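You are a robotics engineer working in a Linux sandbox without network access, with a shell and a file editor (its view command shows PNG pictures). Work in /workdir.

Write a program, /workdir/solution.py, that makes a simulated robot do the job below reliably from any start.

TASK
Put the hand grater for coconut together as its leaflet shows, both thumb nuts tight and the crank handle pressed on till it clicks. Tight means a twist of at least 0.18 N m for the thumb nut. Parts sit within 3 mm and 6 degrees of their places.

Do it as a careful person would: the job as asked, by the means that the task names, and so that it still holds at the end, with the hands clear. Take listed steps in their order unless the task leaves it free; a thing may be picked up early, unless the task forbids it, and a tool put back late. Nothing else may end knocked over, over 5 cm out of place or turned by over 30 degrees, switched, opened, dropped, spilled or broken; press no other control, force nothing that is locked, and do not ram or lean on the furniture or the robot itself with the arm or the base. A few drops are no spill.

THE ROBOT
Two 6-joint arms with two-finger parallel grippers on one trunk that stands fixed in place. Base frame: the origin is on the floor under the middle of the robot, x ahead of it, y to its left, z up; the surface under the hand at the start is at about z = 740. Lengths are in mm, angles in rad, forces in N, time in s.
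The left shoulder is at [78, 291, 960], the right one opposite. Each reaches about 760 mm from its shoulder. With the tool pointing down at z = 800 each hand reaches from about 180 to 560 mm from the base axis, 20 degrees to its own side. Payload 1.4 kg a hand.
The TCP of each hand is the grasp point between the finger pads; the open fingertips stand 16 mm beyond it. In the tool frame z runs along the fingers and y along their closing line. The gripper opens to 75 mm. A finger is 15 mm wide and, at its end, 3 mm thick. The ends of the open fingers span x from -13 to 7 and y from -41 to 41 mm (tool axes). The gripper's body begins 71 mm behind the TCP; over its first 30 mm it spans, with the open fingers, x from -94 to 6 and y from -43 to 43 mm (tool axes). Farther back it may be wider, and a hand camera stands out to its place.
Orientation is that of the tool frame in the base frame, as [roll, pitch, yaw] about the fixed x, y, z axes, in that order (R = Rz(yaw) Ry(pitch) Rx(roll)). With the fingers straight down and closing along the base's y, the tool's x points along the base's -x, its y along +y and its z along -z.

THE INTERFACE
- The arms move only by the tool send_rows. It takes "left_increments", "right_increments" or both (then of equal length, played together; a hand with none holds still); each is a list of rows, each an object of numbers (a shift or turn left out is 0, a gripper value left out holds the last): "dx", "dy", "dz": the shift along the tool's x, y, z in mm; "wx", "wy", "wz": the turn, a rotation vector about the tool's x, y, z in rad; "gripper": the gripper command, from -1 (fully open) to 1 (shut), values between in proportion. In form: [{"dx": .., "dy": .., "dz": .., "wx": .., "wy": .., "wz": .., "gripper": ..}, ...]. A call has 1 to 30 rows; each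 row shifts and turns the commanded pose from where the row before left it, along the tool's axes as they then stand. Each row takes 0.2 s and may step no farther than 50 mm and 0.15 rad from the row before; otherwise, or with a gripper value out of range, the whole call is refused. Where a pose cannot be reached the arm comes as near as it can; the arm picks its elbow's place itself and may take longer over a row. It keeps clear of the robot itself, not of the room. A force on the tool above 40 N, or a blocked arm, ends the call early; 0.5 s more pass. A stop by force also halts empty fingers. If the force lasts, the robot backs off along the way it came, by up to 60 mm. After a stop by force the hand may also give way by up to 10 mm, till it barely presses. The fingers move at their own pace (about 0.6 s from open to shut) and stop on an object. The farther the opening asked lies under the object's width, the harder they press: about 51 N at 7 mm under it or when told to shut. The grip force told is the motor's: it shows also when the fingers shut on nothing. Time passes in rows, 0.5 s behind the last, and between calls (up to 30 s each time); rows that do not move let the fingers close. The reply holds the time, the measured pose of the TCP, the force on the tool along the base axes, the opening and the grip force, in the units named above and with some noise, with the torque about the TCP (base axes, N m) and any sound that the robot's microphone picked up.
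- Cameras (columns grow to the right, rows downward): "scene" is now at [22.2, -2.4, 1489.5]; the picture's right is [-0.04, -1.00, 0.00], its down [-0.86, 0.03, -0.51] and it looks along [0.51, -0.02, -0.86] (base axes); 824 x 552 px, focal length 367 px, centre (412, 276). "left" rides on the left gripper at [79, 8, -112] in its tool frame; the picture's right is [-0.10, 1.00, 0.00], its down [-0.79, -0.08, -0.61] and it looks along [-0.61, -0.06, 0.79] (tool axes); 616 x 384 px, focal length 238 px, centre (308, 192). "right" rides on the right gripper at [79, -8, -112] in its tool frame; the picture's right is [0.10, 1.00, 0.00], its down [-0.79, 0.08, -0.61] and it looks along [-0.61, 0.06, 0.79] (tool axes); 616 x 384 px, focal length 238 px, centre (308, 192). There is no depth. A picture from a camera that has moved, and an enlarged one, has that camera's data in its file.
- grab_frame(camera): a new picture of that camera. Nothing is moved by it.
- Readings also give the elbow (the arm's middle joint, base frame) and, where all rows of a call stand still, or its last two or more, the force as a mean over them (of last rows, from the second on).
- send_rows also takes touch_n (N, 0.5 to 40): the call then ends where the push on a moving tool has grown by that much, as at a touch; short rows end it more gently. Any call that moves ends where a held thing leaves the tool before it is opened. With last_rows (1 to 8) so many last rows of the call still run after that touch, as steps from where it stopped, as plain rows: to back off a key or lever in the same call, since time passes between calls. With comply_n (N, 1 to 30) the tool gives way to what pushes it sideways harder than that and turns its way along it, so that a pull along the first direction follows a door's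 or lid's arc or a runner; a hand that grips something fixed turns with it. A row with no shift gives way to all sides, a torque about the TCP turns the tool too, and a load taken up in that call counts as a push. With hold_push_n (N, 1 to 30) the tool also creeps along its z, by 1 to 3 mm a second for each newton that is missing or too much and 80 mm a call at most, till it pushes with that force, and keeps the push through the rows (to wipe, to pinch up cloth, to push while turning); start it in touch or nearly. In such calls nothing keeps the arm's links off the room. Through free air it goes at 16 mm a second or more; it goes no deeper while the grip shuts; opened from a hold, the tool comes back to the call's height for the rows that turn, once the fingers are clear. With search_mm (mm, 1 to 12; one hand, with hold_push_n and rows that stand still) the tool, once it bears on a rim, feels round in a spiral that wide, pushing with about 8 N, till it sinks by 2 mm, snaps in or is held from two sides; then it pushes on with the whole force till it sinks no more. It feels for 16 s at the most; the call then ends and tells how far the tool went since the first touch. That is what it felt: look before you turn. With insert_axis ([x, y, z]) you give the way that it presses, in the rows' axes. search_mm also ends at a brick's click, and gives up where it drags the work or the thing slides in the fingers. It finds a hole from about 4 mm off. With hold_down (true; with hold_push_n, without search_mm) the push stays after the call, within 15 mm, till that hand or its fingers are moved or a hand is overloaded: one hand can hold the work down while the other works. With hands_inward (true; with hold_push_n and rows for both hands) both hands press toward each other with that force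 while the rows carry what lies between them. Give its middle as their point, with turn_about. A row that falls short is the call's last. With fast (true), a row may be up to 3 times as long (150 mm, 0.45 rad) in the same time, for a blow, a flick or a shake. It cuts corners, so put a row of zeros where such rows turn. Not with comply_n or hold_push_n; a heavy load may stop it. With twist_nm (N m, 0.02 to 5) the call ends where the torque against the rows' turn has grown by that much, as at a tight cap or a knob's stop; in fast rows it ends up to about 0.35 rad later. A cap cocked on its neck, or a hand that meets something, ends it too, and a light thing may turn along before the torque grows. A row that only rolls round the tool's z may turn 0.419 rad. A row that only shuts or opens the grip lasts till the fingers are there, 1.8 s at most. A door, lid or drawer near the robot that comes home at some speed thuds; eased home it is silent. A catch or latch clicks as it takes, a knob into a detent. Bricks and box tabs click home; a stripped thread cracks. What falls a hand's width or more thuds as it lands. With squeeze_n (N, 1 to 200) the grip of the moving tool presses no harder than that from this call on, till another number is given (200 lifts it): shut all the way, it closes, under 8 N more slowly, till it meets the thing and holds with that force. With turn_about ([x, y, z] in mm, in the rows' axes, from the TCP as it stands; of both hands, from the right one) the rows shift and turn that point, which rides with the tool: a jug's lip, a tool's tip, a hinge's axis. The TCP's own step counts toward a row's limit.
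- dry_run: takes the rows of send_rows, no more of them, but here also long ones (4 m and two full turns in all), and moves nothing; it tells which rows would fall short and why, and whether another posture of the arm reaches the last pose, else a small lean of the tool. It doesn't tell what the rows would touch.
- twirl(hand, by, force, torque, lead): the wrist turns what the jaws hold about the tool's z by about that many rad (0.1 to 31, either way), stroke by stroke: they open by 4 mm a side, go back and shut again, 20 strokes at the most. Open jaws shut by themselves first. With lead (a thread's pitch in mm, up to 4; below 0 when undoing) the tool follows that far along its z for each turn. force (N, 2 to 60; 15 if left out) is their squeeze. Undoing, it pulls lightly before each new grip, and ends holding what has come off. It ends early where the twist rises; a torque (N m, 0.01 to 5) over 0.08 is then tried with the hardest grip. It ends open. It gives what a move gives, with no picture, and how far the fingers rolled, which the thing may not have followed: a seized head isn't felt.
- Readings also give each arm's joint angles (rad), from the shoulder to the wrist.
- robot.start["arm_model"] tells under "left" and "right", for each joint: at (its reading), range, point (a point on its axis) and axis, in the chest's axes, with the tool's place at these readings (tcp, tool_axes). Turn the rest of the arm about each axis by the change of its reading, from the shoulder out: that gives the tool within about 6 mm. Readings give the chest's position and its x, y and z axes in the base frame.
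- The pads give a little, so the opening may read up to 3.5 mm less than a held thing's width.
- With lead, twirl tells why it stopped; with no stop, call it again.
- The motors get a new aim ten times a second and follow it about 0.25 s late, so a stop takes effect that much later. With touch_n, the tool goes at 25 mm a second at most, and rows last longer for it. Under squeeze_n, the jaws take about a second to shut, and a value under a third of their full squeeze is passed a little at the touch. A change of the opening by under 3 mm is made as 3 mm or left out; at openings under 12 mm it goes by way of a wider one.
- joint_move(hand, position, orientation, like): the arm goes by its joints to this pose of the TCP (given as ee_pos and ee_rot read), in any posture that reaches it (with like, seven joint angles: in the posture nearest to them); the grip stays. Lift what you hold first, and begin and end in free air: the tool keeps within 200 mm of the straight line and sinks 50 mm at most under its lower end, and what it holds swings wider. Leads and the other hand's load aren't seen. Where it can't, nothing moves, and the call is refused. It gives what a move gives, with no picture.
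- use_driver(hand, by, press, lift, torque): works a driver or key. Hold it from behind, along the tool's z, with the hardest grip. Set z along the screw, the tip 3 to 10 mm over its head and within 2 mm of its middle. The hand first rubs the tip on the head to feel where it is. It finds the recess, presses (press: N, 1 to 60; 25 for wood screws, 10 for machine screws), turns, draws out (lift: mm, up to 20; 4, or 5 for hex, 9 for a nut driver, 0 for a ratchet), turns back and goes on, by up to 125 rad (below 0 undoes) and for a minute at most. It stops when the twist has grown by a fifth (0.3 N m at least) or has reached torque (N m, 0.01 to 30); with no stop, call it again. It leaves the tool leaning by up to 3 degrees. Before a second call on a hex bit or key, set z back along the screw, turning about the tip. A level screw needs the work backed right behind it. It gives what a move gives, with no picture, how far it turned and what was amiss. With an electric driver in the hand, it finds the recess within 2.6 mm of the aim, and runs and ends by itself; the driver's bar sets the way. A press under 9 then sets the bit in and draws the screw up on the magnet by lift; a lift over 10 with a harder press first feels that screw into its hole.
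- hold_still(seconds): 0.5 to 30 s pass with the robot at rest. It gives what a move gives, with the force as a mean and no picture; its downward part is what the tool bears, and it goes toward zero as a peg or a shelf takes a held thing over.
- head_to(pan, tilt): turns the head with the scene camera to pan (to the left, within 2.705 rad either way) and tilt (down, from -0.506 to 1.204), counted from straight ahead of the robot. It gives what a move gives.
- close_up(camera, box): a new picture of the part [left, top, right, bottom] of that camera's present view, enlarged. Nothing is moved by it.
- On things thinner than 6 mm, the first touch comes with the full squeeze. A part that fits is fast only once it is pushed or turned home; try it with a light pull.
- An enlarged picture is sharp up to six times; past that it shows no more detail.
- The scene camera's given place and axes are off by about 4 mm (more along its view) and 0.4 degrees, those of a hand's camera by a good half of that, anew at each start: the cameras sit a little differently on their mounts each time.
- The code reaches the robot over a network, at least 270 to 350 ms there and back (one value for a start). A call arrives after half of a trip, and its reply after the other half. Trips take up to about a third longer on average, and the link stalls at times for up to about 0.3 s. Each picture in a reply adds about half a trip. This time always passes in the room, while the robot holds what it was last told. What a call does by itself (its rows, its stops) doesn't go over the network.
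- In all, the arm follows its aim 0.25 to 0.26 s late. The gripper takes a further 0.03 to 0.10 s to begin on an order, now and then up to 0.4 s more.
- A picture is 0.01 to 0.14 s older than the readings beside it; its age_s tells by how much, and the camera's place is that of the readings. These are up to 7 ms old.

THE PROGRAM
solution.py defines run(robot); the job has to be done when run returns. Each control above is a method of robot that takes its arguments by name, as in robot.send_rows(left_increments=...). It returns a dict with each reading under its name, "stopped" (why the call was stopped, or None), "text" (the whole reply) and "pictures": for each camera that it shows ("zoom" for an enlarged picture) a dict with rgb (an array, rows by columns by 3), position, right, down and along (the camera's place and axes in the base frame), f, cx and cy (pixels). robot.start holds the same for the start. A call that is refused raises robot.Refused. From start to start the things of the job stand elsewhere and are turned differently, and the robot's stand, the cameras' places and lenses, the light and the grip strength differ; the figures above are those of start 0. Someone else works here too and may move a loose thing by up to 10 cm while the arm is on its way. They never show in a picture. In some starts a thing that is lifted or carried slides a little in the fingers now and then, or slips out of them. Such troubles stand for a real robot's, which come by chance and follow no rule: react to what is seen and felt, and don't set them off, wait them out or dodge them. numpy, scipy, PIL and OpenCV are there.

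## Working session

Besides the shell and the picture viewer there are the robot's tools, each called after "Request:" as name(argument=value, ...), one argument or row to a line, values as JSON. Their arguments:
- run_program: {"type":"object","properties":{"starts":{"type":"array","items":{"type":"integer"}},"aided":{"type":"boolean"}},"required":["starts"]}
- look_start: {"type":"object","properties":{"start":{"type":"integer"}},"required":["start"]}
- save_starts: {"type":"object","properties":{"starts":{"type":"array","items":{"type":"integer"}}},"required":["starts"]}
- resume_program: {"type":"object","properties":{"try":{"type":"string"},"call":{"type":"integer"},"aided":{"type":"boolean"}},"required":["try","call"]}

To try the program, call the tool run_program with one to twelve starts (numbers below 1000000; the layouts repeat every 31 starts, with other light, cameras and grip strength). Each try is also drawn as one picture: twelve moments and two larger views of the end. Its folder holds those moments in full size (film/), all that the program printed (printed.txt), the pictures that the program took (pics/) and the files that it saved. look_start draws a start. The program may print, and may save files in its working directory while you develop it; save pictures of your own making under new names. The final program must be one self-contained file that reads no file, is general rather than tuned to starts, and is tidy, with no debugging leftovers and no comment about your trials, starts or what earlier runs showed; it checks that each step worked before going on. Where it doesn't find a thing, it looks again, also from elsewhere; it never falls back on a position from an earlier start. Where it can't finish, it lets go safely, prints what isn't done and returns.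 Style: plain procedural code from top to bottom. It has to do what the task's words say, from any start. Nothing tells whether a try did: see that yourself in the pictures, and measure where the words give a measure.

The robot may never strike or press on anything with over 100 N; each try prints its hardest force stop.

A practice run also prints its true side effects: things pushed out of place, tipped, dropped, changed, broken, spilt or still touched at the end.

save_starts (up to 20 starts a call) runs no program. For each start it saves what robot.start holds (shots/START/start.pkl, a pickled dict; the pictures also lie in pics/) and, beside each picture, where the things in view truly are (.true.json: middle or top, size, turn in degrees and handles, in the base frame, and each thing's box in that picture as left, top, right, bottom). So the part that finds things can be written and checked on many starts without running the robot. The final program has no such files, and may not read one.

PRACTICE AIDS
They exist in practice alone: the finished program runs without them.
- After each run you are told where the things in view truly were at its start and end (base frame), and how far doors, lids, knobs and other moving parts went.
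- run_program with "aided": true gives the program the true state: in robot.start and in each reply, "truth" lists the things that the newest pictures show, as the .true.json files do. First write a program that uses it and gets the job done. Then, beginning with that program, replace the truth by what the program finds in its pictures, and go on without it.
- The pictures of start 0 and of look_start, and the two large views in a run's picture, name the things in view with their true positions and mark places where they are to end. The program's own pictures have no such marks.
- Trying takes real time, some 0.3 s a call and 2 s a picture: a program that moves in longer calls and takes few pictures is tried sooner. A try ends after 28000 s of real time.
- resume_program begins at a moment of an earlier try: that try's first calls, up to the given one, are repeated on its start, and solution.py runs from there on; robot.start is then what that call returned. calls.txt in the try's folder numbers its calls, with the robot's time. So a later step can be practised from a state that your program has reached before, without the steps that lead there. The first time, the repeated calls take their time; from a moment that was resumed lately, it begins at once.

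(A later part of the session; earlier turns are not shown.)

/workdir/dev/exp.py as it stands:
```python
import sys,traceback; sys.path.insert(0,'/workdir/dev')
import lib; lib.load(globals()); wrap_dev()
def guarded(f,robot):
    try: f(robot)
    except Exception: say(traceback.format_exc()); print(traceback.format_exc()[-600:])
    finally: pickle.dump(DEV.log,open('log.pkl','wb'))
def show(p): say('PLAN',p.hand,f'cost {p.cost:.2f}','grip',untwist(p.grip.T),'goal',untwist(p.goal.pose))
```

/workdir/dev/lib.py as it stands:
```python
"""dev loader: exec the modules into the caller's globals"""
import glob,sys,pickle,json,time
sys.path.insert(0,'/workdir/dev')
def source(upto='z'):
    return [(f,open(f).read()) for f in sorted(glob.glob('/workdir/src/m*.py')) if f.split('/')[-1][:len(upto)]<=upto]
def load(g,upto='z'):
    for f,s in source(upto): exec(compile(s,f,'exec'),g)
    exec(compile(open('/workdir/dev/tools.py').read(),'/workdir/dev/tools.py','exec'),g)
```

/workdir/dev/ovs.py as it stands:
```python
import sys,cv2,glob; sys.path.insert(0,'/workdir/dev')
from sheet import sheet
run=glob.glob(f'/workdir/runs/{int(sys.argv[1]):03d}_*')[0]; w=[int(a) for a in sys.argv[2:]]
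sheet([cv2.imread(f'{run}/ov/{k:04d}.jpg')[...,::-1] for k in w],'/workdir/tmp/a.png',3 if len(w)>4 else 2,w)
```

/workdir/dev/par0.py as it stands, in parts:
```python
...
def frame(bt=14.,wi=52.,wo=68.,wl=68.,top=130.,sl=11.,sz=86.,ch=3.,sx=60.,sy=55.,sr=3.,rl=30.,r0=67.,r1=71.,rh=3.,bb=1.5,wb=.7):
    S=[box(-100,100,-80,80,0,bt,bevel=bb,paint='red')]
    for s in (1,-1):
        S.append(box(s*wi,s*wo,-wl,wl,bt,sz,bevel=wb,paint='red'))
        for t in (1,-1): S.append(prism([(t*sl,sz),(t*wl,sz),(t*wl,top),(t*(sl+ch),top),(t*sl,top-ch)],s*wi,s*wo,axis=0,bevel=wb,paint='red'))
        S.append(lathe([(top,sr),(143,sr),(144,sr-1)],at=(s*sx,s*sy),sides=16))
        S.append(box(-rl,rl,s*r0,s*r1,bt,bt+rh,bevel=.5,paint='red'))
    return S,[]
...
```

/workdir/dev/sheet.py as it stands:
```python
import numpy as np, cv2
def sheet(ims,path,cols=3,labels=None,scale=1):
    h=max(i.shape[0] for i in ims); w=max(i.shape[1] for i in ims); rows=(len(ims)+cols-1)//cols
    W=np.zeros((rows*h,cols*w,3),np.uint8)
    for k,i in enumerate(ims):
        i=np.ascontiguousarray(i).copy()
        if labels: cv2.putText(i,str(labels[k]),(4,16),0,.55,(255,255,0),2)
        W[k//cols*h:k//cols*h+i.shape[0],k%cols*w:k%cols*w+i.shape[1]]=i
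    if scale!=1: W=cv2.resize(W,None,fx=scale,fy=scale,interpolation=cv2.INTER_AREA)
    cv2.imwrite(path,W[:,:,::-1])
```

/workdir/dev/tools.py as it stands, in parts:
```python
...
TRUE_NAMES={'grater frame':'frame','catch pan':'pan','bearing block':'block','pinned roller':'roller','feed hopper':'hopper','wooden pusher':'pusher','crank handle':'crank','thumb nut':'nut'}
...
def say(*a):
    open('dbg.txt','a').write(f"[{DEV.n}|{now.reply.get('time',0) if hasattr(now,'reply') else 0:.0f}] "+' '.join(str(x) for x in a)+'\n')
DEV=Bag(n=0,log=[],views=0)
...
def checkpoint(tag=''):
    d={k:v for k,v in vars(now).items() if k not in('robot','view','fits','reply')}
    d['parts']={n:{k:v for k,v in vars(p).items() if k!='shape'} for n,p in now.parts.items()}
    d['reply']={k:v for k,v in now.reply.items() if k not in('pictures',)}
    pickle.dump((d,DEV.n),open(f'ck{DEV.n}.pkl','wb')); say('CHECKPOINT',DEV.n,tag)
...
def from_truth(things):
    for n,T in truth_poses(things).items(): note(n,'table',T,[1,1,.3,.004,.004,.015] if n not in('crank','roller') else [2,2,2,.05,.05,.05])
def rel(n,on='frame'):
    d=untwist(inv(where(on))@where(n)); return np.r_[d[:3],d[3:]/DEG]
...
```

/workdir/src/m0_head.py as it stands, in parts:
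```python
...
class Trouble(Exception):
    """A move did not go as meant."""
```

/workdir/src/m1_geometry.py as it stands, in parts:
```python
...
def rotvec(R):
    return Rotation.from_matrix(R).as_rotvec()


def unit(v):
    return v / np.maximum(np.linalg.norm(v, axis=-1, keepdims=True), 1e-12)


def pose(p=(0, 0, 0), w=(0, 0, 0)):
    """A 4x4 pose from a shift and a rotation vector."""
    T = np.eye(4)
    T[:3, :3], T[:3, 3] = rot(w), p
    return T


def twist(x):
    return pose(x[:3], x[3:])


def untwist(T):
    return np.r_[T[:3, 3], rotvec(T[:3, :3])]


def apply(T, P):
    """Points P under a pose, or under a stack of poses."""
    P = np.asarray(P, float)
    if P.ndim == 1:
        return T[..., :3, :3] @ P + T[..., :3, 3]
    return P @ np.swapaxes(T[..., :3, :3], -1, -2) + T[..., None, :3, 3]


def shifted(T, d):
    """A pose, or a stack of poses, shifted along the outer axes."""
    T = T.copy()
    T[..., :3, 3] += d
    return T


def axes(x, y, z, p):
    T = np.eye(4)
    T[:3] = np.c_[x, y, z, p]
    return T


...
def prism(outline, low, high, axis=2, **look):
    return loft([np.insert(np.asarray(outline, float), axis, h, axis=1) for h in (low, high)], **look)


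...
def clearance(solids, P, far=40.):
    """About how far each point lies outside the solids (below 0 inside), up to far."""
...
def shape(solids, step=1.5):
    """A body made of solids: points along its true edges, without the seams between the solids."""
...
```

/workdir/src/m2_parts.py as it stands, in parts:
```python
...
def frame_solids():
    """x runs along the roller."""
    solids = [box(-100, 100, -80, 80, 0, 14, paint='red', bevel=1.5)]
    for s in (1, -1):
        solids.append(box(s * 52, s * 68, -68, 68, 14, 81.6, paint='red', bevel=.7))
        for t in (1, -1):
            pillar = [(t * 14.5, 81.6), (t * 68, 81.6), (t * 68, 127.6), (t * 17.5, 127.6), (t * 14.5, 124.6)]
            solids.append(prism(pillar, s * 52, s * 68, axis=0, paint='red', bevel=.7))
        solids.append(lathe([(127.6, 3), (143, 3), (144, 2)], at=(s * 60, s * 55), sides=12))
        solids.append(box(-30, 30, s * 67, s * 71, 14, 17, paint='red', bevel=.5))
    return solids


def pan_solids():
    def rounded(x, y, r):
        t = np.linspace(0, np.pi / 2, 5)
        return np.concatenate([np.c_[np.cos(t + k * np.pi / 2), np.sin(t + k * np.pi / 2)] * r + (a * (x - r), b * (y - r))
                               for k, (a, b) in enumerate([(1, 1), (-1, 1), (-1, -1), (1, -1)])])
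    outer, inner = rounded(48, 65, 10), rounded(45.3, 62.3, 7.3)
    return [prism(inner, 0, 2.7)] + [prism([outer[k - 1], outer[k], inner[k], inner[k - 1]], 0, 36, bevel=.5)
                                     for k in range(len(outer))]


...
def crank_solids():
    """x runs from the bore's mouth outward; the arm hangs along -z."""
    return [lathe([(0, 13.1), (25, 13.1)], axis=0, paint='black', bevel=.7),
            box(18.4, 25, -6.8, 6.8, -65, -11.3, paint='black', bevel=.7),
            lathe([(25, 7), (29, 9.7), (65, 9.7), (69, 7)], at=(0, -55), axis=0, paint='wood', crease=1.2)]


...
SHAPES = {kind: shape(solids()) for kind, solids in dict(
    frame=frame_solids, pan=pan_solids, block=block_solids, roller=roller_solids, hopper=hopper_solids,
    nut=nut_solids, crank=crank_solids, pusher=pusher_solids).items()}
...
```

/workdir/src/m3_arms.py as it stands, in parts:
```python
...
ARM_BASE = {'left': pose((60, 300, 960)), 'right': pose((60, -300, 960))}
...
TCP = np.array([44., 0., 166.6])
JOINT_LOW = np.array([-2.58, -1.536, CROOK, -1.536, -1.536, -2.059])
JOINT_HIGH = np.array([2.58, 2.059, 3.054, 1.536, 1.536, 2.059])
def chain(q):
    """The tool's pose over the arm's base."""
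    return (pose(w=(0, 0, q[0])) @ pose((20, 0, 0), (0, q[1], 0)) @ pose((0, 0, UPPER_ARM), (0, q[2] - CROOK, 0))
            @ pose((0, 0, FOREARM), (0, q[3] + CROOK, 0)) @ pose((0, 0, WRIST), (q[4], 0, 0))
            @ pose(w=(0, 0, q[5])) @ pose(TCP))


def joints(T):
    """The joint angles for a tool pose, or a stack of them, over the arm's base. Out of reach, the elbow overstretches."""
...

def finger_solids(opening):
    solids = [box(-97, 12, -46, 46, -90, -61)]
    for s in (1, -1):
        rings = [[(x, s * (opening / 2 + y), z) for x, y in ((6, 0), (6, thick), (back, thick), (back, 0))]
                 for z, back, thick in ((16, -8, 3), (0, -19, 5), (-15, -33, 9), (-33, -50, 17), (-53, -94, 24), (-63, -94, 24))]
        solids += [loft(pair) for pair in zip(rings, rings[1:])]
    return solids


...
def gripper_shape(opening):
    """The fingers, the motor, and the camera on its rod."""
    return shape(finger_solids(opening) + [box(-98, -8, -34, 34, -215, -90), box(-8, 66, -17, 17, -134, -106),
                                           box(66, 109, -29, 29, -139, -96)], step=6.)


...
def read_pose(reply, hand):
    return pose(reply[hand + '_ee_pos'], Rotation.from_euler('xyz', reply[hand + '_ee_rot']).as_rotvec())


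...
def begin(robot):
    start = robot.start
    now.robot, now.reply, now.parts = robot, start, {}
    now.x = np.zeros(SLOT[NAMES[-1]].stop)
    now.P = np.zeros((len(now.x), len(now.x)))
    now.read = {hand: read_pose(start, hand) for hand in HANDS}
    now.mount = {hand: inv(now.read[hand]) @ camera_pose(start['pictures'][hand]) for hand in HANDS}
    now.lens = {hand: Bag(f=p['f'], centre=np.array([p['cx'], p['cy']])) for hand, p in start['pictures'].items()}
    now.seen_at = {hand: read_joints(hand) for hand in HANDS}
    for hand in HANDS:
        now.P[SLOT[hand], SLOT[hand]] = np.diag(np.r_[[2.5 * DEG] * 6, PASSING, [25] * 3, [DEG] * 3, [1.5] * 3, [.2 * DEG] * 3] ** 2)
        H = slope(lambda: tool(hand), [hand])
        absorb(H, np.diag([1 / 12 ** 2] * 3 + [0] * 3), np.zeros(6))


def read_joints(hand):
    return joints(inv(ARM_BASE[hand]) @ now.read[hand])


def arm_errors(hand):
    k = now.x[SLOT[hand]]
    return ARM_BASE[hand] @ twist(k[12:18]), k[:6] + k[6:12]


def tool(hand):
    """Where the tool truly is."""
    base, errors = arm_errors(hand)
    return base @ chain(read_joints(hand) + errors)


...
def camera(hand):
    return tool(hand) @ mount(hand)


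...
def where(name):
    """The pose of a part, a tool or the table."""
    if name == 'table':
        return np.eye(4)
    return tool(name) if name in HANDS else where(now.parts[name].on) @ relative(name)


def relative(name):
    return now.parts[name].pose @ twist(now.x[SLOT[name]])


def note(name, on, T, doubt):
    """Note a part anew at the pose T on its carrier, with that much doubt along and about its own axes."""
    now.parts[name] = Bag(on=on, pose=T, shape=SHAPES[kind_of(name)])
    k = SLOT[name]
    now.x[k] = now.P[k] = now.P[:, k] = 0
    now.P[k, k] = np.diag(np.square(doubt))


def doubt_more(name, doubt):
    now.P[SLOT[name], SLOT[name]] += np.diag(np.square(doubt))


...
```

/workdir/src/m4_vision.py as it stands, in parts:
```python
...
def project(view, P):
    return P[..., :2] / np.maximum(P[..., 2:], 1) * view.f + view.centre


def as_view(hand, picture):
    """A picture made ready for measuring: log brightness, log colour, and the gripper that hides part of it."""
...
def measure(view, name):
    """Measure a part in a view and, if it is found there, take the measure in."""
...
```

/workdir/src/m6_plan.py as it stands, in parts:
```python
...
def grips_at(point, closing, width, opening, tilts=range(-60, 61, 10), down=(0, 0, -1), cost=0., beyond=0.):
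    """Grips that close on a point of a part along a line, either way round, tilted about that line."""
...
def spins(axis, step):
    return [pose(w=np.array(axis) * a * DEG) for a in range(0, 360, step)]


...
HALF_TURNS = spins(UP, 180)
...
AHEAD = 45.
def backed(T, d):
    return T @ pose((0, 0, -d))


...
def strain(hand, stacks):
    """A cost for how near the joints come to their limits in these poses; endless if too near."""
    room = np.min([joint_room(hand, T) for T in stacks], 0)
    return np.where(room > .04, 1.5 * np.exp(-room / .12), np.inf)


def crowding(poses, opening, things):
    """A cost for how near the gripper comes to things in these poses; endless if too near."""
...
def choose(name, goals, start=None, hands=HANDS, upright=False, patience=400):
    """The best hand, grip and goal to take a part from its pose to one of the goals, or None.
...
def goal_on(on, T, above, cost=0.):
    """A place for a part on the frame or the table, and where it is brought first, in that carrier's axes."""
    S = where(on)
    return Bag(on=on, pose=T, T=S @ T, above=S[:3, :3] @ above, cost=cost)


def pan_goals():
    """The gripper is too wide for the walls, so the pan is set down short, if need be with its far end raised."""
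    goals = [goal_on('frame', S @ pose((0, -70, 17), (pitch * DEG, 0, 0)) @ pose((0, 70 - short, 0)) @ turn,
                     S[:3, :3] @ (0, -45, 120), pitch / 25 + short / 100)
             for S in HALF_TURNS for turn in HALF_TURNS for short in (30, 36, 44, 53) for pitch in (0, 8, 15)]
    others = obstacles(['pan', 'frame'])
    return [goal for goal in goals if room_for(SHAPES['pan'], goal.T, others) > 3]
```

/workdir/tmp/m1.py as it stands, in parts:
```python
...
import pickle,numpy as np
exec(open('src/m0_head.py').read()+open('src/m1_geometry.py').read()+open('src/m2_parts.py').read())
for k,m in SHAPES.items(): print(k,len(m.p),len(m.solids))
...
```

```bash
cd /workdir; python - <<'E'
import re
p='src/m2_parts.py'; s=open(p).read()
s=s.replace("box(-100, 100, -80, 80, 0, 14,","box(-100, 100, -80, 80, 0, 16,").replace("-68, 68, 14, 81.6,","-68, 68, 16, 82,")
s=s.replace("[(t * 14.5, 81.6), (t * 68, 81.6), (t * 68, 127.6), (t * 17.5, 127.6), (t * 14.5, 124.6)]","[(t * 14.5, 82), (t * 68, 82), (t * 68, 128), (t * 17.5, 128), (t * 14.5, 125)]")
s=s.replace("(127.6, 3)","(128, 3)").replace("s * 67, s * 71, 14, 17,","s * 69, s * 72, 16, 19,")
s=s.replace("rounded(48, 65, 10), rounded(45.3, 62.3, 7.3)","rounded(48, 65, 9.5), rounded(45.2, 62.2, 6.7)")
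s=s.replace("[prism(inner, 0, 2.7)]","[prism(rounded(46, 63, 7.5), 0, 3)]").replace("0, 36, bevel=.5)","0, 36, bevel=.3)")
s=s.replace("(29, 9.7), (65, 9.7)","(29, 10.2), (65, 10.2)")
open(p,'w').write(s)
p='src/m3_arms.py'; s=open(p).read()
s=s.replace("""def finger_solids(opening):""",'''def levers(q):
    """How the TCP shifts as each joint turns: one row for each joint."""
    return np.array([chain(q + d)[:3, 3] - chain(q)[:3, 3] for d in np.eye(6) * 1e-5]) / 1e-5


def finger_solids(opening):''')
s=s.replace("""    now.seen_at = {hand: read_joints(hand) for hand in HANDS}
""","""    now.seen_at = {hand: read_joints(hand) for hand in HANDS}
    now.order, now.sag = dict(now.seen_at), {hand: Bag(by=np.zeros(6), at=np.zeros(6)) for hand in HANDS}
""")
s=re.sub(r'def as_read\(hand, T\):.*?\n\n\n','',s,flags=re.S)
open(p,'w').write(s)
E
cat > src/m5_motion.py <<'E'
# ---------------------------------------------------------------- keeping clear

CELL, CORNER, CELLS = 10., np.array([0., -900.]), (100, 180)
PLATFORM = Bag(front=178., side=495., top=845.)


def cell_of(P):
    index = np.clip((P[..., :2] - CORNER) // CELL, 0, np.array(CELLS) - 1).astype(int)
    return index[..., 0], index[..., 1]


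def held_by(hand):
    return next((name for name, part in now.parts.items() if part.on == hand), None)


def obstacles(skip=()):
    """The parts that stand about, as shapes with their poses."""
    return [(part.shape, where(name)) for name, part in now.parts.items() if name not in skip and part.on not in HANDS]


def room_over_clutter(P):
    """How far points stay over the table, the other things on it and the robot's own platform."""
    platform = np.max([P[:, 0] - PLATFORM.front, np.abs(P[:, 1]) - PLATFORM.side, P[:, 2] - PLATFORM.top], 0)
    return min((P[:, 2] - now.ground[cell_of(P)]).min(), platform.min())


def room_for(body, T, things, far=25., lift=0.):
    """How much room, up to far, a body at T has to the things and, if it were lifted, to what lies below."""
    P = apply(T, body.dots)
    room, low, high = min(far, room_over_clutter(P + UP * lift)), P.min(0) - far, P.max(0) + far
    for other, S in things:
        Q = apply(S, other.dots)
        Q = Q[((Q > low) & (Q < high)).all(1)]
        if len(Q) and room > 0:
            room = min(room, clearance(body.solids, apply(inv(T), Q), room).min(),
                       clearance(other.solids, apply(inv(S), P), room).min())
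    return room


def hand_room(T, opening, things):
    return room_for(gripper_shape(round(opening / 2) * 2), T, things)


# ---------------------------------------------------------------- moving
#
# The program keeps the joint angles that each arm was last ordered to. The joints are springs, so an order
# beyond a touch gives a known push. They also stick, so a fine move ends with a small shake that dies away.

STIFFNESS = np.array([80., 80., 80., 40., 10., 10.]) * 1000
SHAKE = np.outer([0, 1.2, -.9, .6, -.3, 0], [.6, 1, -1, 1, 1, 1]) * DEG
NO_PUSH = np.zeros(3)


def call(name, **args):
    try:
        reply = getattr(now.robot, name)(**args)
    except now.robot.Refused as why:
        raise Trouble(f'{name} was refused: {why}')
    if 'left_ee_pos' in reply:
        now.reply, now.read = reply, {hand: read_pose(reply, hand) for hand in HANDS}
    return reply


def opening_of(hand):
    return now.reply[hand + '_gripper_width']


def grip_value(opening):
    return float(np.clip(1 - opening / 37.6, -1, 1))


def as_row(T):
    return dict(zip(('dx', 'dy', 'dz', 'wx', 'wy', 'wz'), map(float, untwist(T))))


def order_for(hand, T, push=NO_PUSH):
    """The order that brings the tool truly to T, where it pushes with that force."""
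    base, errors = arm_errors(hand)
    q = joints(inv(base) @ T)
    return q - errors - now.sag[hand].by + (levers(q) @ push / STIFFNESS if push is not NO_PUSH else 0)


def paced(orders, step=40., turn=.13):
    """Evenly paced orders along a line of them, without its first."""
    poses = [chain(q) for q in orders]
    cost = np.cumsum([0] + [max(d / step, a / turn) + 1e-9 for d, a in map(gap, poses, poses[1:])])
    marks = np.linspace(0, cost[-1], int(cost[-1]) + 2)[1:]
    return list(np.transpose([np.interp(marks, cost, column) for column in np.transpose(orders)]))


def straight(hand, order, step):
    """Orders that take the tool from the last order to a new one on a straight line."""
    A, B = chain(now.order[hand]), chain(order)
    way = untwist(inv(A) @ B)
    return paced([now.order[hand]] + [joints(A @ twist(way * s)) for s in (.25, .5, .75)] + [order], step)


def play(hand, orders, opening=None, **options):
    """Send one row for each order."""
    for first in range(0, len(orders), 30):
        line = [now.order[hand]] + [np.clip(q, JOINT_LOW + .008, JOINT_HIGH - .008) for q in orders[first:first + 30]]
        rows = [as_row(inv(chain(a)) @ chain(b)) for a, b in zip(line, line[1:])]
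        if opening is not None and first == 0:
            rows[0]['gripper'] = grip_value(opening)
        reply = call('send_rows', **{hand + '_increments': rows}, **options)
        now.order[hand] = line[-1]
        if reply['stopped'] or 'out of reach' in reply['text']:
            now.order[hand] = read_joints(hand)
            raise Trouble(f"the {hand} arm stopped: {reply['stopped'] or 'out of reach'}")


def slide(hand, T, push=NO_PUSH, step=25.):
    play(hand, straight(hand, order_for(hand, T, push), step))


def ease(hand, T, push=NO_PUSH, step=25., shake=1.):
    """Go straight to a true pose and shake the joints' friction out there."""
    order = order_for(hand, T, push)
    play(hand, straight(hand, order, step)[:-1] + list(order + SHAKE * shake))


def ease_in_air(hand, T, step=25.):
    """As ease, where nothing is touched: what the joints then lack of their order is their sag."""
    ease(hand, T, step=step)
    sag, order = now.sag[hand], now.order[hand]
    sag.by = sag.by + (read_joints(hand) - order - sag.by) * min(1, .6 + norm(order - sag.at))
    sag.at = order


def settle(hand, T, mm=1., deg=.8, tries=3):
    for _ in range(tries):
        ease_in_air(hand, T)
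        off, turned = gap(tool(hand), T)
        if off < mm and turned < deg * DEG:
            break


def set_grip(hand, opening, **options):
    call('send_rows', **{hand + '_increments': [{'gripper': grip_value(opening)}]}, **options)
    if opening == 0 or abs(opening_of(hand) - opening) > 3:
        call('hold_still', seconds=.5)


def route(hand, goal, opening):
    """Legs of true poses from here to the goal that keep clear of everything: direct, or over the top."""
    base, errors = arm_errors(hand)
    things, load, start = obstacles(), held_by(hand), tool(hand)

    def room(T):
        free = hand_room(T, opening, things)
        return min(free, room_for(now.parts[load].shape, T @ relative(load), things)) if load else free

    def angles(T):
        q = joints(inv(base) @ T)
        slack = np.array([.03, .03, .25, .03, .03, .03])
        return np.clip(q, JOINT_LOW + np.maximum(errors, 0) + slack, JOINT_HIGH + np.minimum(errors, 0) - slack)

    ends = [(T[:3, 3], room(T)) for T in (start, goal)]
    first, last = joints(inv(base) @ start), joints(inv(base) @ goal)
    top = max(start[2, 3], goal[2, 3])
    for height, inward in [(None, 0)] + [(top + h, back) for h in (0, 30, 60, 100, 150, 200) for back in (0, 70, 150)]:
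        stops = [first, last]
        if height is not None:
            for T in (start, goal):
                toward = unit((base[:3, 3] - T[:3, 3]) * (1, 1, 0))
                stops.insert(-1, angles(shifted(T, UP * (height - T[2, 3]) + toward * inward)))
        legs = [[base @ chain(q) for q in np.linspace(a, b, int(np.abs(b - a).max() / .04) + 2)]
                for a, b in zip(stops, stops[1:]) if np.abs(b - a).max() > 1e-3]
        if all(room(T) >= min(20, *[free - 2 + .15 * norm(T[:3, 3] - p) for p, free in ends]) for leg in legs for T in leg):
            return legs
    raise Trouble(f'no free way for the {hand} hand')


def travel(hand, goal, opening=None):
    """Take the hand to a true pose along a free way, and open it meanwhile if told."""
    orders = [now.order[hand]]
    for leg in route(hand, goal, max(opening or 0, opening_of(hand))):
        orders += paced([orders[-1]] + [order_for(hand, T) for T in leg[1:]])
        orders.append(orders[-1])
    play(hand, orders[1:] or orders, opening)


# ---------------------------------------------------------------- looking

def photo(hand, P=None):
    """A view from a hand camera, enlarged round the points P if they leave room for that."""
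    if P is not None:
        wide = now.lens[hand]
        size = wide.centre * 2
        u = project(wide, apply(inv(camera(hand)), P))
        low, high = np.clip(u.min(0) - 18, 0, size), np.clip(u.max(0) + 18, 0, size * (1, .78))
        half = size / 2 * max(.33, ((high - low) / size).max())
        if half[0] < .4 * size[0]:
            middle = np.clip((low + high) / 2, half, size - half)
            box_px = [int(v) for v in np.r_[middle - half, middle + half]]
            return as_view(hand, call('close_up', camera=hand, box=box_px)['pictures']['zoom'])
    return as_view(hand, call('grab_frame', camera=hand)['pictures'][hand])


def look(hand, *names, at=None):
    """Measure the named parts, and the others in view with them. Tells whether all named ones were found."""
    if at is None and names:
        at = np.concatenate([apply(where(n), now.parts[n].shape.corners) for n in names])
    view = photo(hand, at)
    order = sorted(now.parts, key=lambda n: (n != 'frame', -np.ptp(now.parts[n].shape.corners, axis=0).prod()))
    now.fits = {n: measure(view, n) for n in order if now.parts[n].on in ('table', 'frame', hand)}
    now.view = view
    return all(now.fits[n] and now.fits[n].good for n in names)


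def must_see(hand, *names, at=None):
    if not look(hand, *names, at=at):
        raise Trouble(f"the {hand} camera does not find the {' and '.join(names)}")
E
cat > src/m7_handle.py <<'E'
# ---------------------------------------------------------------- picking up and letting go

def park(hand):
    """Draw a hand back to its own side."""
    side = 1 if hand == 'left' else -1
    goal = ARM_BASE[hand] @ chain([side * .9, -.1, 1.75, 1.4, 0, 0])
    if gap(tool(hand), goal)[0] > 60:
        travel(hand, goal)


def other(hand):
    return HANDS[1 - HANDS.index(hand)]


def reach_for(hand, name, grip):
    """Bring the open fingers round a part, looking at it on the way."""
    park(other(hand))
    travel(hand, backed(where(name) @ grip.T, AHEAD), grip.opening)
    must_see(hand, name)
    ease_in_air(hand, backed(where(name) @ grip.T, AHEAD / 2))
    must_see(hand, name)
    ease(hand, where(name) @ grip.T, step=12., shake=.8)


def pick(hand, name, grip):
    reach_for(hand, name, grip)
    T = inv(tool(hand)) @ where(name)
    set_grip(hand, 0)
    if not -4.5 < opening_of(hand) - grip.width < 3:
        set_grip(hand, grip.opening)
        slide(hand, backed(tool(hand), AHEAD))
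        raise Trouble(f'the fingers did not close well on the {name}')
    note(name, hand, shifted(T, (0, -(T @ grip.T)[1, 3], 0)), [1.5] * 3 + [.04] * 3)
    slide(hand, shifted(tool(hand), UP * 35), step=15.)
    must_see(hand, name)


def let_go(hand, on, width, doubt=(1.5, 1.5, 1.5, .03, .03, .03)):
    """Stop pushing, open the fingers and draw back; the part is then noted on the table or the frame."""
    name, T = held_by(hand), tool(hand)
    note(name, on, inv(where(on)) @ where(name), doubt)
    slide(hand, T)
    set_grip(hand, width + 10)
    slide(hand, backed(T, 30), step=10.)


def aim(hand, goal, shift=0):
    """The tool's pose that brings its part to the goal, which is told on the frame or the table."""
    return shifted(where(goal.on) @ goal.pose, shift) @ inv(relative(held_by(hand)))


def miss(name, goal):
    """Where a part is, in the axes of its goal's carrier: its shift from the goal and its turn."""
    T = inv(where(goal.on)) @ where(name)
    return T[:3, 3] - goal.pose[:3, 3], rotvec(T[:3, :3] @ goal.pose[:3, :3].T)
E
cat > src/m8_steps.py <<'E'
# ---------------------------------------------------------------- the leaflet's steps

def line_up(hand, goal, way, back, mm, deg, tries=6):
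    """Hold the part that far back from its goal along the way in, and look till it is in line."""
    name = held_by(hand)
    for _ in range(tries):
        ease_in_air(hand, aim(hand, goal, -where(goal.on)[:3, :3] @ way * back), step=15.)
        must_see(hand, name, 'frame')
        off, turned = miss(name, goal)
        say('line up', off, turned / DEG)
        if norm(np.cross(off, way)) < mm and norm(turned) < deg * DEG:
            break


def bring(plan, name, shares):
    """Carry a part to where its way in begins, and on by these shares of that way, looking each time."""
    hand, goal = plan.hand, plan.goal
    travel(hand, aim(hand, goal, goal.above))
    must_see(hand, name, 'frame')
    for share in shares:
        ease_in_air(hand, aim(hand, goal, goal.above * share), step=15.)
        must_see(hand, name, 'frame')


def put_in(hand, goal, way, mouth, mm, deg, force=4., bite=4.):
    """Put the held part into a fit whose mouth lies that far before its seat."""
    name = held_by(hand)
    along = where('frame')[:3, :3] @ way

    def go(back, push):
        ease(hand, aim(hand, goal, -along * back), along * push, step=8.)
        doubt_more(name, [.4] * 3 + [.01] * 3)
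        must_see(hand, name, 'frame')
        off, turned = miss(name, goal)
        say('go', back, push, off, turned / DEG)
        return -off @ way

    for _ in range(8):
        line_up(hand, goal, way, mouth + 4, mm, deg)
        if go(mouth - bite, 1.) < mouth - 2.5 or go(mouth - bite, 3.) < mouth - 2.5:
            for push in force * np.array([.5, 1, 1.5, 2]):
                if go(0, push) < 1.2:
                    return
        slide(hand, shifted(tool(hand), -along * (mouth + 4 + miss(name, goal)[0] @ way)), step=10.)
    raise Trouble(f'the {name} does not go in')


def nudge_plan():
    """A hand and a pose, on the pan, in which shut fingers press on its floor between the frame's walls."""
    things, best = obstacles(['pan']), None
    ends = [where('pan'), where('frame') @ pan_home()]
    for y in (0, 15, -15, 30, -30):
        for tip in grips_at((0, y, 3), (1, 0, 0), 0, 0, tilts=range(-45, 46, 5), beyond=-17, cost=abs(y) / 60):
            for hand in HANDS:
                cost = tip.cost + strain(hand, [S @ T for S in ends for T in (tip.T, backed(tip.T, 50))])
                if cost < (best.cost if best else np.inf):
                    cost += sum(crowding([shifted(S @ tip.T, UP * 8), backed(S @ tip.T, 50)], 0, things + [(SHAPES['pan'], S)])
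                                for S in ends)
                    if cost < (best.cost if best else np.inf):
                        best = Bag(hand=hand, T=tip.T, cost=cost)
    return best


def pan_home():
    return pose((0, 0, 16)) @ HALF_TURNS[int(relative('pan')[0, 0] < 0)]


def nudge_pan(force=5.):
    """Press on the pan's floor and draw the pan to the middle of the frame."""
    plan, home = nudge_plan(), goal_on('frame', pan_home(), UP)
    hand = plan.hand
    say('nudge', hand, plan.cost, untwist(plan.T))
    park(other(hand))

    def tip():
        return where('frame') @ shifted(home.pose, miss('pan', home)[0]) @ plan.T

    travel(hand, backed(tip(), 50), 0)
    must_see(hand, 'pan', 'frame')
    ease_in_air(hand, shifted(tip(), UP * 8), step=15.)
    must_see(hand, 'pan', 'frame')
    ease(hand, tip(), -UP * force, step=5.)
    start, lead = tool(hand), np.zeros(3)
    for _ in range(12):
        off = where('frame')[:3, :3] @ (miss('pan', home)[0] * (1, 1, 0))
        say('pan', rel('pan'), 'lead', lead, 'tip', (inv(where('pan')) @ tool(hand))[:3, 3])
        if norm(off) < 1.:
            break
        before = tool(hand)[:3, 3]
        lead -= off * min(1, 25 / norm(off))
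        ease(hand, shifted(start, lead), -UP * force, step=5.)
        moved = (tool(hand)[:3, 3] - before) * (1, 1, 0)
        note('pan', 'frame', inv(where('frame')) @ shifted(where('pan'), moved), [1 + .3 * norm(moved)] * 2 + [1, .02, .01, .03])
        look(hand, 'pan', 'frame')
    here = axes(*start[:3, :3].T, tool(hand)[:3, 3])
    ease(hand, here, -UP * force, shake=.7)
    slide(hand, shifted(here, UP * 20), step=8.)
    doubt_more('pan', [1.5, 1.5, .5, .01, .01, .02])
    must_see(hand, 'pan', 'frame')
    say('pan', rel('pan'))
    slide(hand, backed(tip(), 50))


def block_goals(sides):
    return [goal_on('frame', HALF_TURNS[k] @ pose((60, 0, 82)) @ turn, UP * 68) for k in sides for turn in HALF_TURNS]


def roller_goals():
    return [goal_on('frame', S @ pose((0, 0, 100)) @ turn, UP * 62) for S in HALF_TURNS for turn in spins((1, 0, 0), 15)]
E
sed -i 's/pose((0, -70, 17), (pitch/pose((0, -71, 19), (pitch/; s/pose((0, 70 - short, 0))/pose((0, 71 - short, 0))/' src/m6_plan.py
cat >> dev/tools.py <<'E'

def ground_from_truth(things):
    g=np.full(CELLS,TABLE); X,Y=np.meshgrid(*[CORNER[i]+CELL*(np.arange(CELLS[i])+.5) for i in (0,1)],indexing='ij')
    for t in things:
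        if t['name'] in TRUE_NAMES or 'size' not in t or 'centre' not in t or t['foot_top_z'][0]<700: continue
        a=t['yaw']*DEG; dx,dy=X-t['centre'][0],Y-t['centre'][1]; u,v=dx*np.cos(a)+dy*np.sin(a),-dx*np.sin(a)+dy*np.cos(a)
        m=(np.abs(u)<t['size'][0]/2+10)&(np.abs(v)<t['size'][1]/2+10); g[m]=np.maximum(g[m],t['foot_top_z'][1])
    now.ground=g
def aided_begin(robot):
    begin(robot); things=robot.start['truth']; from_truth(things); ground_from_truth(things)
def tell_truth():
    for e in DEV.log[::-1]:
        if e['reply'].get('truth'):
            th=e['reply']['truth']; F=[t for t in th if t['name']=='grater frame']
            if not F: continue
            F=F[0]; S=inv(pose((*F['centre'][:2],740),(0,0,F['yaw']*DEG)))
            say('TRUTH frame',F['centre'],F['yaw'],*[f"| {TRUE_NAMES[t['name']]} {apply(S,t['centre'])} y{t['yaw']-F['yaw']:.0f} t{t['tilt']}" for t in th if t['name'] in TRUE_NAMES and 'centre' in t and t is not F and norm(apply(S,t['centre'])[:2])<150 and t['centre'][2]>768]); return
E
cat > solution.py <<'E'
exec(open('/workdir/dev/exp.py').read())
def main(robot):
    aided_begin(robot)
    for h in HANDS: look(h)
    p=choose('pan',pan_goals()); show(p); h=p.hand
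    pick(h,'pan',p.grip); say('in hand',untwist(relative('pan')@p.grip.T)); checkpoint('pan held')
    bring(p,'pan',[.9,.45,.05])
    ease(h,aim(h,p.goal),-UP*1.5,shake=.7); look(h,'pan','frame'); say('pan',rel('pan'))
    T=p.goal.pose; let_go(h,'frame',6); note('pan','frame',pose((0,T[1,3]*1.1,18.5))@HALF_TURNS[int(T[0,0]<0)],[2,8,1,.03,.01,.03]); look(h,'pan','frame'); say('pan',rel('pan')); tell_truth(); checkpoint('pan set')
    nudge_pan(); tell_truth(); checkpoint('pan in')
    sides=[0,1]
    for n in ('block 1','block 2'):
        p=choose(n,block_goals(sides)); show(p); h=p.hand; sides.remove(int(p.goal.pose[0,3]<0))
        pick(h,n,p.grip); say('in hand',untwist(relative(n)@p.grip.T))
        bring(p,n,[]); put_in(h,p.goal,-UP,46,.8,1.)
        let_go(h,'frame',23); look(h,n,'frame'); say(n,rel(n)); tell_truth(); checkpoint(n+' in')
def run(robot): guarded(main,robot)
E
python -c "exec(open('solution.py').read())"; rm -f dbg.txt
```

```text
(no output)
```

Request:
run_program(
  starts=[0],
  aided=true,
)

```text
start 0: the program ran to its end; ended at 33 s after 19 calls; force stops 0; side effects: grater pan is still touched; picture: runs/010_start0/film.png
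truly, at the start (base frame, mm): grater frame middle [530.0, -22.0, 812.0], turned 92.0 degrees; catch pan middle [368.0, 225.0, 758.0], turned -90.0 degrees; bearing block middle [275.0, 215.0, 762.0], turned -5.0 degrees; bearing block middle [325.0, 140.0, 762.0], turned 84.0 degrees; pinned roller middle [394.0, 20.0, 763.0], turned -180.0 degrees; feed hopper middle [523.0, 172.0, 765.0], turned -88.0 degrees; wooden pusher middle [318.0, -29.0, 781.0], turned 83.0 degrees; crank handle middle [378.0, -194.0, 753.0], turned 6.0 degrees; thumb nut middle [497.0, -184.0, 754.0], turned -178.0 degrees; thumb nut middle [604.0, -231.0, 754.0], turned -161.0 degrees; flour box middle [363.0, -460.0, 760.0], turned 0.0 degrees; coconut milk brick middle [343.0, -370.0, 758.0], turned 2.0 degrees; brown carton left bottom flap middle [343.0, -615.0, 749.0], turned to 0.0 degrees (shut 90.0, open 0.0); pandan paste box middle [438.0, -365.0, 757.0], turned -87.0 degrees; brown carton front bottom flap middle [339.0, -650.0, 742.0], turned to 0.0 degrees (shut 90.0, open 0.0); brown carton left wall middle [433.0, -615.0, 749.0], turned to 2.0 degrees (shut 90.0, open 0.0)
truly, at the end (base frame, mm): grater frame middle [530.0, -22.0, 812.0], turned 92.0 degrees; catch pan middle [463.0, -37.0, 886.0], turned 92.0 degrees; bearing block middle [275.0, 215.0, 762.0], turned -5.0 degrees; bearing block middle [325.0, 140.0, 762.0], turned 84.0 degrees; pinned roller middle [394.0, 20.0, 763.0], turned -180.0 degrees; feed hopper middle [523.0, 172.0, 765.0], turned -88.0 degrees; wooden pusher middle [318.0, -29.0, 781.0], turned 83.0 degrees; crank handle middle [378.0, -194.0, 753.0], turned 6.0 degrees; thumb nut middle [497.0, -184.0, 754.0], turned -178.0 degrees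; thumb nut middle [604.0, -231.0, 754.0], turned -161.0 degrees; flour box middle [363.0, -460.0, 760.0], turned 0.0 degrees; coconut milk brick middle [343.0, -370.0, 758.0], turned 2.0 degrees; brown carton left bottom flap middle [343.0, -615.0, 749.0], turned to 0.0 degrees (shut 90.0, open 0.0); grater leaflet middle [755.0, -37.0, 873.0], turned -87.0 degrees; pandan paste box middle [438.0, -365.0, 757.0], turned -87.0 degrees; brown carton front bottom flap middle [339.0, -650.0, 742.0], turned to 0.0 degrees (shut 90.0, open 0.0)
truly, parts that move: brown carton left bottom flap turns from 90 (shut) to 0 (open) degrees: 0 at the start, 0 to 0 on the way, 0 at the end; brown carton front bottom flap turns from 90 (shut) to 0 (open) degrees: 0 at the start, 0 to 0 on the way, 0 at the end; brown carton left wall turns from 90 (shut) to 0 (open) degrees: 2 at the start, 2 to 2 on the way, 2 at the end
Traceback (most recent call last):
  File "<string>", line 4, in guarded
  File "solution.py", line 7, in main
    bring(p,'pan',[.9,.45,.05])
    ~~~~~^^^^^^^^^^^^^^^^^^^^^^
  File "/workdir/src/m8_steps.py", line 22, in bring
    must_see(hand, name, 'frame')
    ~~~~~~~~^^^^^^^^^^^^^^^^^^^^^
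  File "/workdir/src/m5_motion.py", line 213, in must_see
    raise Trouble(f"the {hand} camera does not find the {' and '.join(names)}")
<run_path>.Trouble: the left camera does not find the pan and frame
```

```bash
cd /workdir; cat > dev/d.sh <<'E'
#!/bin/bash
# usage: d.sh RUN [grep -v pattern] : compact debug log
f=$(ls -d runs/$(printf %03d $1)_*)/dbg.txt
sed -E "s/ (left|right) joints allow.*//; s/send_rows \{'(left|right)_increments': ([0-9]+)/rows \1 \2/; s/ +/ /g" $f | grep -v "${2:-NOTHINGATALL}" | cut -c1-${3:-230}
E
chmod +x dev/d.sh; dev/d.sh 10 | head -24; python dev/ovs.py 10 17 19
```

```text
[1|0] look left () ok=True f=238 1.5s corr 10.0mm 3.19deg fra 152/0.77/1.4 hop 160/0.73/1.3 pan 163/0.80/1.1 rol 86/0.68/0.9 pus 130/0.71/1.0 cra 68/0.79/1.2 blo1 67/0.75/0.8 blo2 76/0.77/1.1 nut1 23/0.70/0.8 nut2 15/0.72/0.7
[2|0] look right () ok=True f=238 1.9s corr 6.6mm 3.13deg fra 334/0.77/1.1 hop 40/0.83/1.1 rol 85/0.61/0.8 pus 91/0.75/0.7 cra 58/0.75/0.6 nut1 20/0.66/1.3
[2|0] PLAN left cost 1.41 grip [ 2. 63.6 29. 3.14 0. 0. ] goal [ 0. 37.19 28.06 -0.26 0. -0. ]
[3|4] rows right 8} pos [ 195.4 -471.4 1014.5] F [ 0. -1.2 0.6] M [-0.01 0. 0.02] w 74.9 g 0.1 
[4|8] rows left 14} pos [434.5 214.9 823.7] F [0.2 0. 0.1] M [ 0.03 -0.01 -0.01] w 16.3 g 0.1 
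[5|8] look left ('pan',) ok=True f=485 1.9s corr 4.9mm 0.39deg hop 139/0.84/1.2 pan 580/0.74/2.8 blo1 347/0.67/1.5
[6|11] rows left 7} pos [432.6 220.4 793.2] F [-0.5 0.3 -0.7] M [-0.03 0.01 0.07] w 16.3 g 0.0 
[7|11] look left ('pan',) ok=True f=449 1.1s corr 1.7mm 0.30deg hop 78/0.81/0.6 pan 579/0.72/1.4 blo1 250/0.69/1.0
[8|14] rows left 7} pos [429.4 220.9 769.6] F [ 0.2 0.5 -0.4] M [-0.01 -0.02 0.02] w 16.3 g 0.1 
[9|15] rows left 1} pos [429.6 220.7 769.7] F [-0.3 0. 0.1] M [-0.03 -0.03 -0.01] w 2.2 g 51.1 
[10|16] hold_still {'seconds': 0.5} 
[11|17] rows left 3} pos [427.1 221.1 800.4] F [-0.1 -0.3 -1.4] M [-0.01 -0.06 0.02] w 2.2 g 50.8 
[12|17] look left ('pan',) ok=True f=408 1.7s corr 1.1mm 0.11deg hop 78/0.83/0.9 pan 519/0.69/0.5 blo1 48/0.74/0.8
[12|17] in hand [ 0.83 -0.49 -1.2 -0.01 -0. 0. ]
[12|17] CHECKPOINT 12 pan held
[13|25] rows left 30} pos [369.8 -38.3 930.1] F [-2. 3. -1.8] M [-0.03 0.03 0.07] w 2.2 g 50.7 
[14|26] rows left 2} pos [369.6 -39.7 902.4] F [ 0.1 0.3 -0.4] M [0.02 0.01 0.01] w 2.2 g 51.2 
[15|26] look left ('pan', 'frame') ok=True f=340 1.5s corr 5.9mm 0.40deg fra 412/0.78/2.3 pan 497/0.71/1.3 rol 96/0.74/2.5 pus 158/0.70/3.2 cra 12/0.81/1.5
[16|29] rows left 6} pos [376.4 -37.6 888.9] F [-0.7 0.8 -0.7] M [0. 0.06 0. ] w 2.2 g 51.6 
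[17|29] look left ('pan', 'frame') ok=True f=340 1.3s corr 2.2mm 0.09deg fra 395/0.76/0.9 pan 495/0.71/0.8 rol 105/0.79/1.2 pus 173/0.71/1.0
[18|32] rows left 9} pos [395.5 -47.7 875.7] F [-7.5 3. 9.6] M [-0.44 -0.62 -0.11] w 2.6 g 51.3 
[19|32] look left ('pan', 'frame') ok=False f=340 1.9s corr 4.0mm 0.27deg fra 318/0.76/2.9 pan 471/0.66/8.5! rol 128/0.80/1.1 pus 87/0.77/1.4 cra 29/0.82/1.1
[19|32] Traceback (most recent call last):
 File "<string>", line 4, in guarded
```

View /workdir/tmp/a.png

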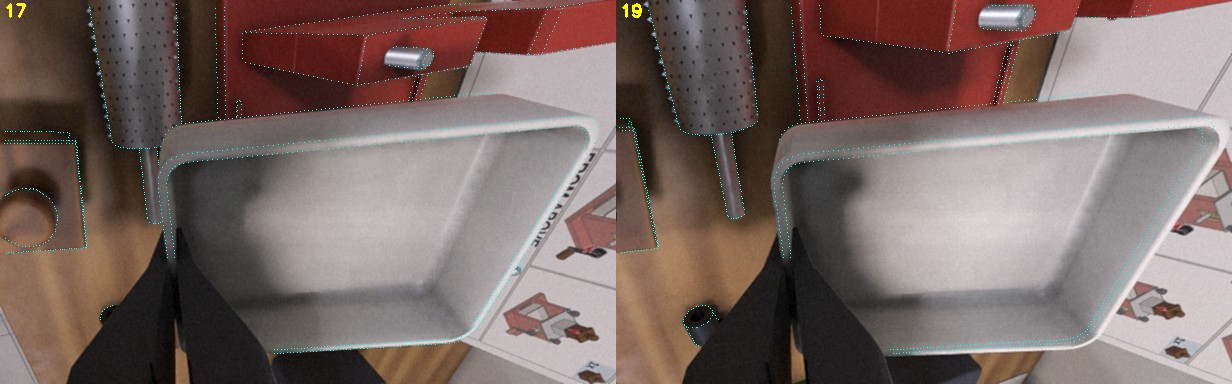

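```bash
cd /workdir; cat > tmp/z5.py <<'E'
import sys; sys.path.insert(0,'/workdir/dev'); import lib; lib.load(globals())
import glob
run=glob.glob(f'runs/{int(sys.argv[1]):03d}_*')[0]
L=pickle.load(open(run+'/log.pkl','rb')); st=pickle.load(open('shots/0/start.pkl','rb'))
cmd={h:read_pose(st,h) for h in HANDS}
for e in L:
    for h in HANDS:
        if h+'_increments' in e['args']:
            for r in e['args'][h+'_increments']: cmd[h]=cmd[h]@twist(np.array([r.get(k,0) for k in('dx','dy','dz','wx','wy','wz')]))
            R=read_pose(e['reply'],h); B=inv(ARM_BASE[h])
            print(e['n'],h,R[:3,3]-cmd[h][:3,3],rotvec(R[:3,:3]@cmd[h][:3,:3].T)/DEG,'q',(joints(B@R)-joints(B@cmd[h]))/DEG, joints(B@R))
for n in (15,17,19):
    d=pickle.load(open(f'{run}/ov/{n:04d}.pkl','rb')); print(n,untwist(inv(d['parts']['frame'][1])@d['parts']['pan'][1]))
E
python tmp/z5.py 10
```

```text
3 right [ 1.22 -0.99  0.16] [-0.04 -0.16  0.46] q [ 0.06  0.2  -0.23 -0.12 -0.13 -0.39] [-0.88 -0.11  1.78  1.38  0.02 -0.03]
4 left [ 1.71 -1.08  4.24] [ 0.11 -0.53 -0.46] q [-0.19 -0.47 -0.37  0.33 -0.14  0.28] [-0.1   0.5   1.85  0.73  0.01 -1.67]
6 left [ 0.65 -0.56  0.05] [0.01 0.05 0.11] q [-0.08  0.13 -0.24  0.16 -0.01 -0.19] [-0.09  0.56  1.89  0.64  0.01 -1.67]
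8 left [-0.89  0.17 -1.46] [-0.05  0.16 -0.14] q [ 0.05  0.19  0.11 -0.14  0.08  0.18] [-0.09  0.61  1.93  0.56  0.01 -1.66]
9 left [-0.69 -0.03 -1.36] [-0.05  0.16 -0.14] q [ 0.02  0.21  0.04 -0.09  0.07  0.15] [-0.09  0.61  1.93  0.56  0.01 -1.66]
11 left [-2.04 -0.3  -4.73] [0.   0.45 0.11] q [-0.06  0.55  0.39 -0.49  0.03 -0.17] [-0.09  0.53  1.9   0.67  0.01 -1.66]
13 left [-1.06  1.39 -2.45] [-0.04  0.63  0.35] q [ 0.19 -0.01  0.44 -0.04  0.49 -0.27] [-0.95  0.72  1.06  1.17 -0.19  0.58]
14 left [-1.12  0.32 -0.13] [-0.15  0.57  0.24] q [ 0.11  0.05 -0.19  0.39  0.51 -0.24] [-0.95  0.73  1.16  1.06 -0.19  0.58]
16 left [-2.75  0.3  -2.66] [ 0.2   0.67 -0.12] q [-0.1   0.15  0.23  0.19  0.41 -0.07] [-0.94  0.74  1.2   1.   -0.19  0.6 ]
18 left [-6.82 -9.38 35.29] [-1.51 -2.46 -0.8 ] q [-1.69 -3.95 -0.73  2.11 -1.21 -0.62] [-0.93  0.76  1.22  0.88 -0.22  0.62]
15 [ -1.8   88.04 146.38  -0.25  -0.01   0.01]
17 [ -1.2   81.29 132.49  -0.25  -0.    -0.  ]
19 [-14.47  62.49 125.92  -0.32   0.04  -0.01]
```

```bash
cd /workdir; cat > tmp/c1.py <<'E'
import sys; sys.path.insert(0,'/workdir/dev'); import lib; lib.load(globals())
ims=[]
for s in range(20):
    st=pickle.load(open(f'shots/{s}/start.pkl','rb'))
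    ims.append(st['pictures']['left' if s%2 else 'right']['rgb'][:300,60:556])
sheet(ims,'tmp/a.png',4,list(range(20)),scale=.95)
E
python tmp/c1.py; ls shots/3/pics; head -c 600 shots/3/pics/*left.true.json
```

```text
000_left.json
000_left.png
000_left.true.json
000_right.json
000_right.png
000_right.true.json
000_scene.json
000_scene.png
000_scene.true.json
{"time_s": 0.0, "things": [{"name": "grater frame", "centre": [599.0, -131.0, 812.0], "size": [200.0, 160.0, 144.0], "yaw": 79.0, "tilt": 0, "foot_top_z": [740.0, 884.0], "box": [193, 205, 292, 298]}, {"name": "catch pan", "centre": [415.0, 130.0, 758.0], "size": [96.0, 130.0, 36.0], "yaw": 93.0, "tilt": 0, "foot_top_z": [740.0, 776.0], "box": [341, 122, 408, 201]}, {"name": "bearing block", "centre": [345.0, -2.0, 762.0], "size": [23.0, 40.0, 44.0], "yaw": -52.0, "tilt": 0, "foot_top_z": [740.0, 784.0], "box": [272, 111, 303, 151]}, {"name": "bearing block", "centre": [471.0, -221.0, 762.0], 
```

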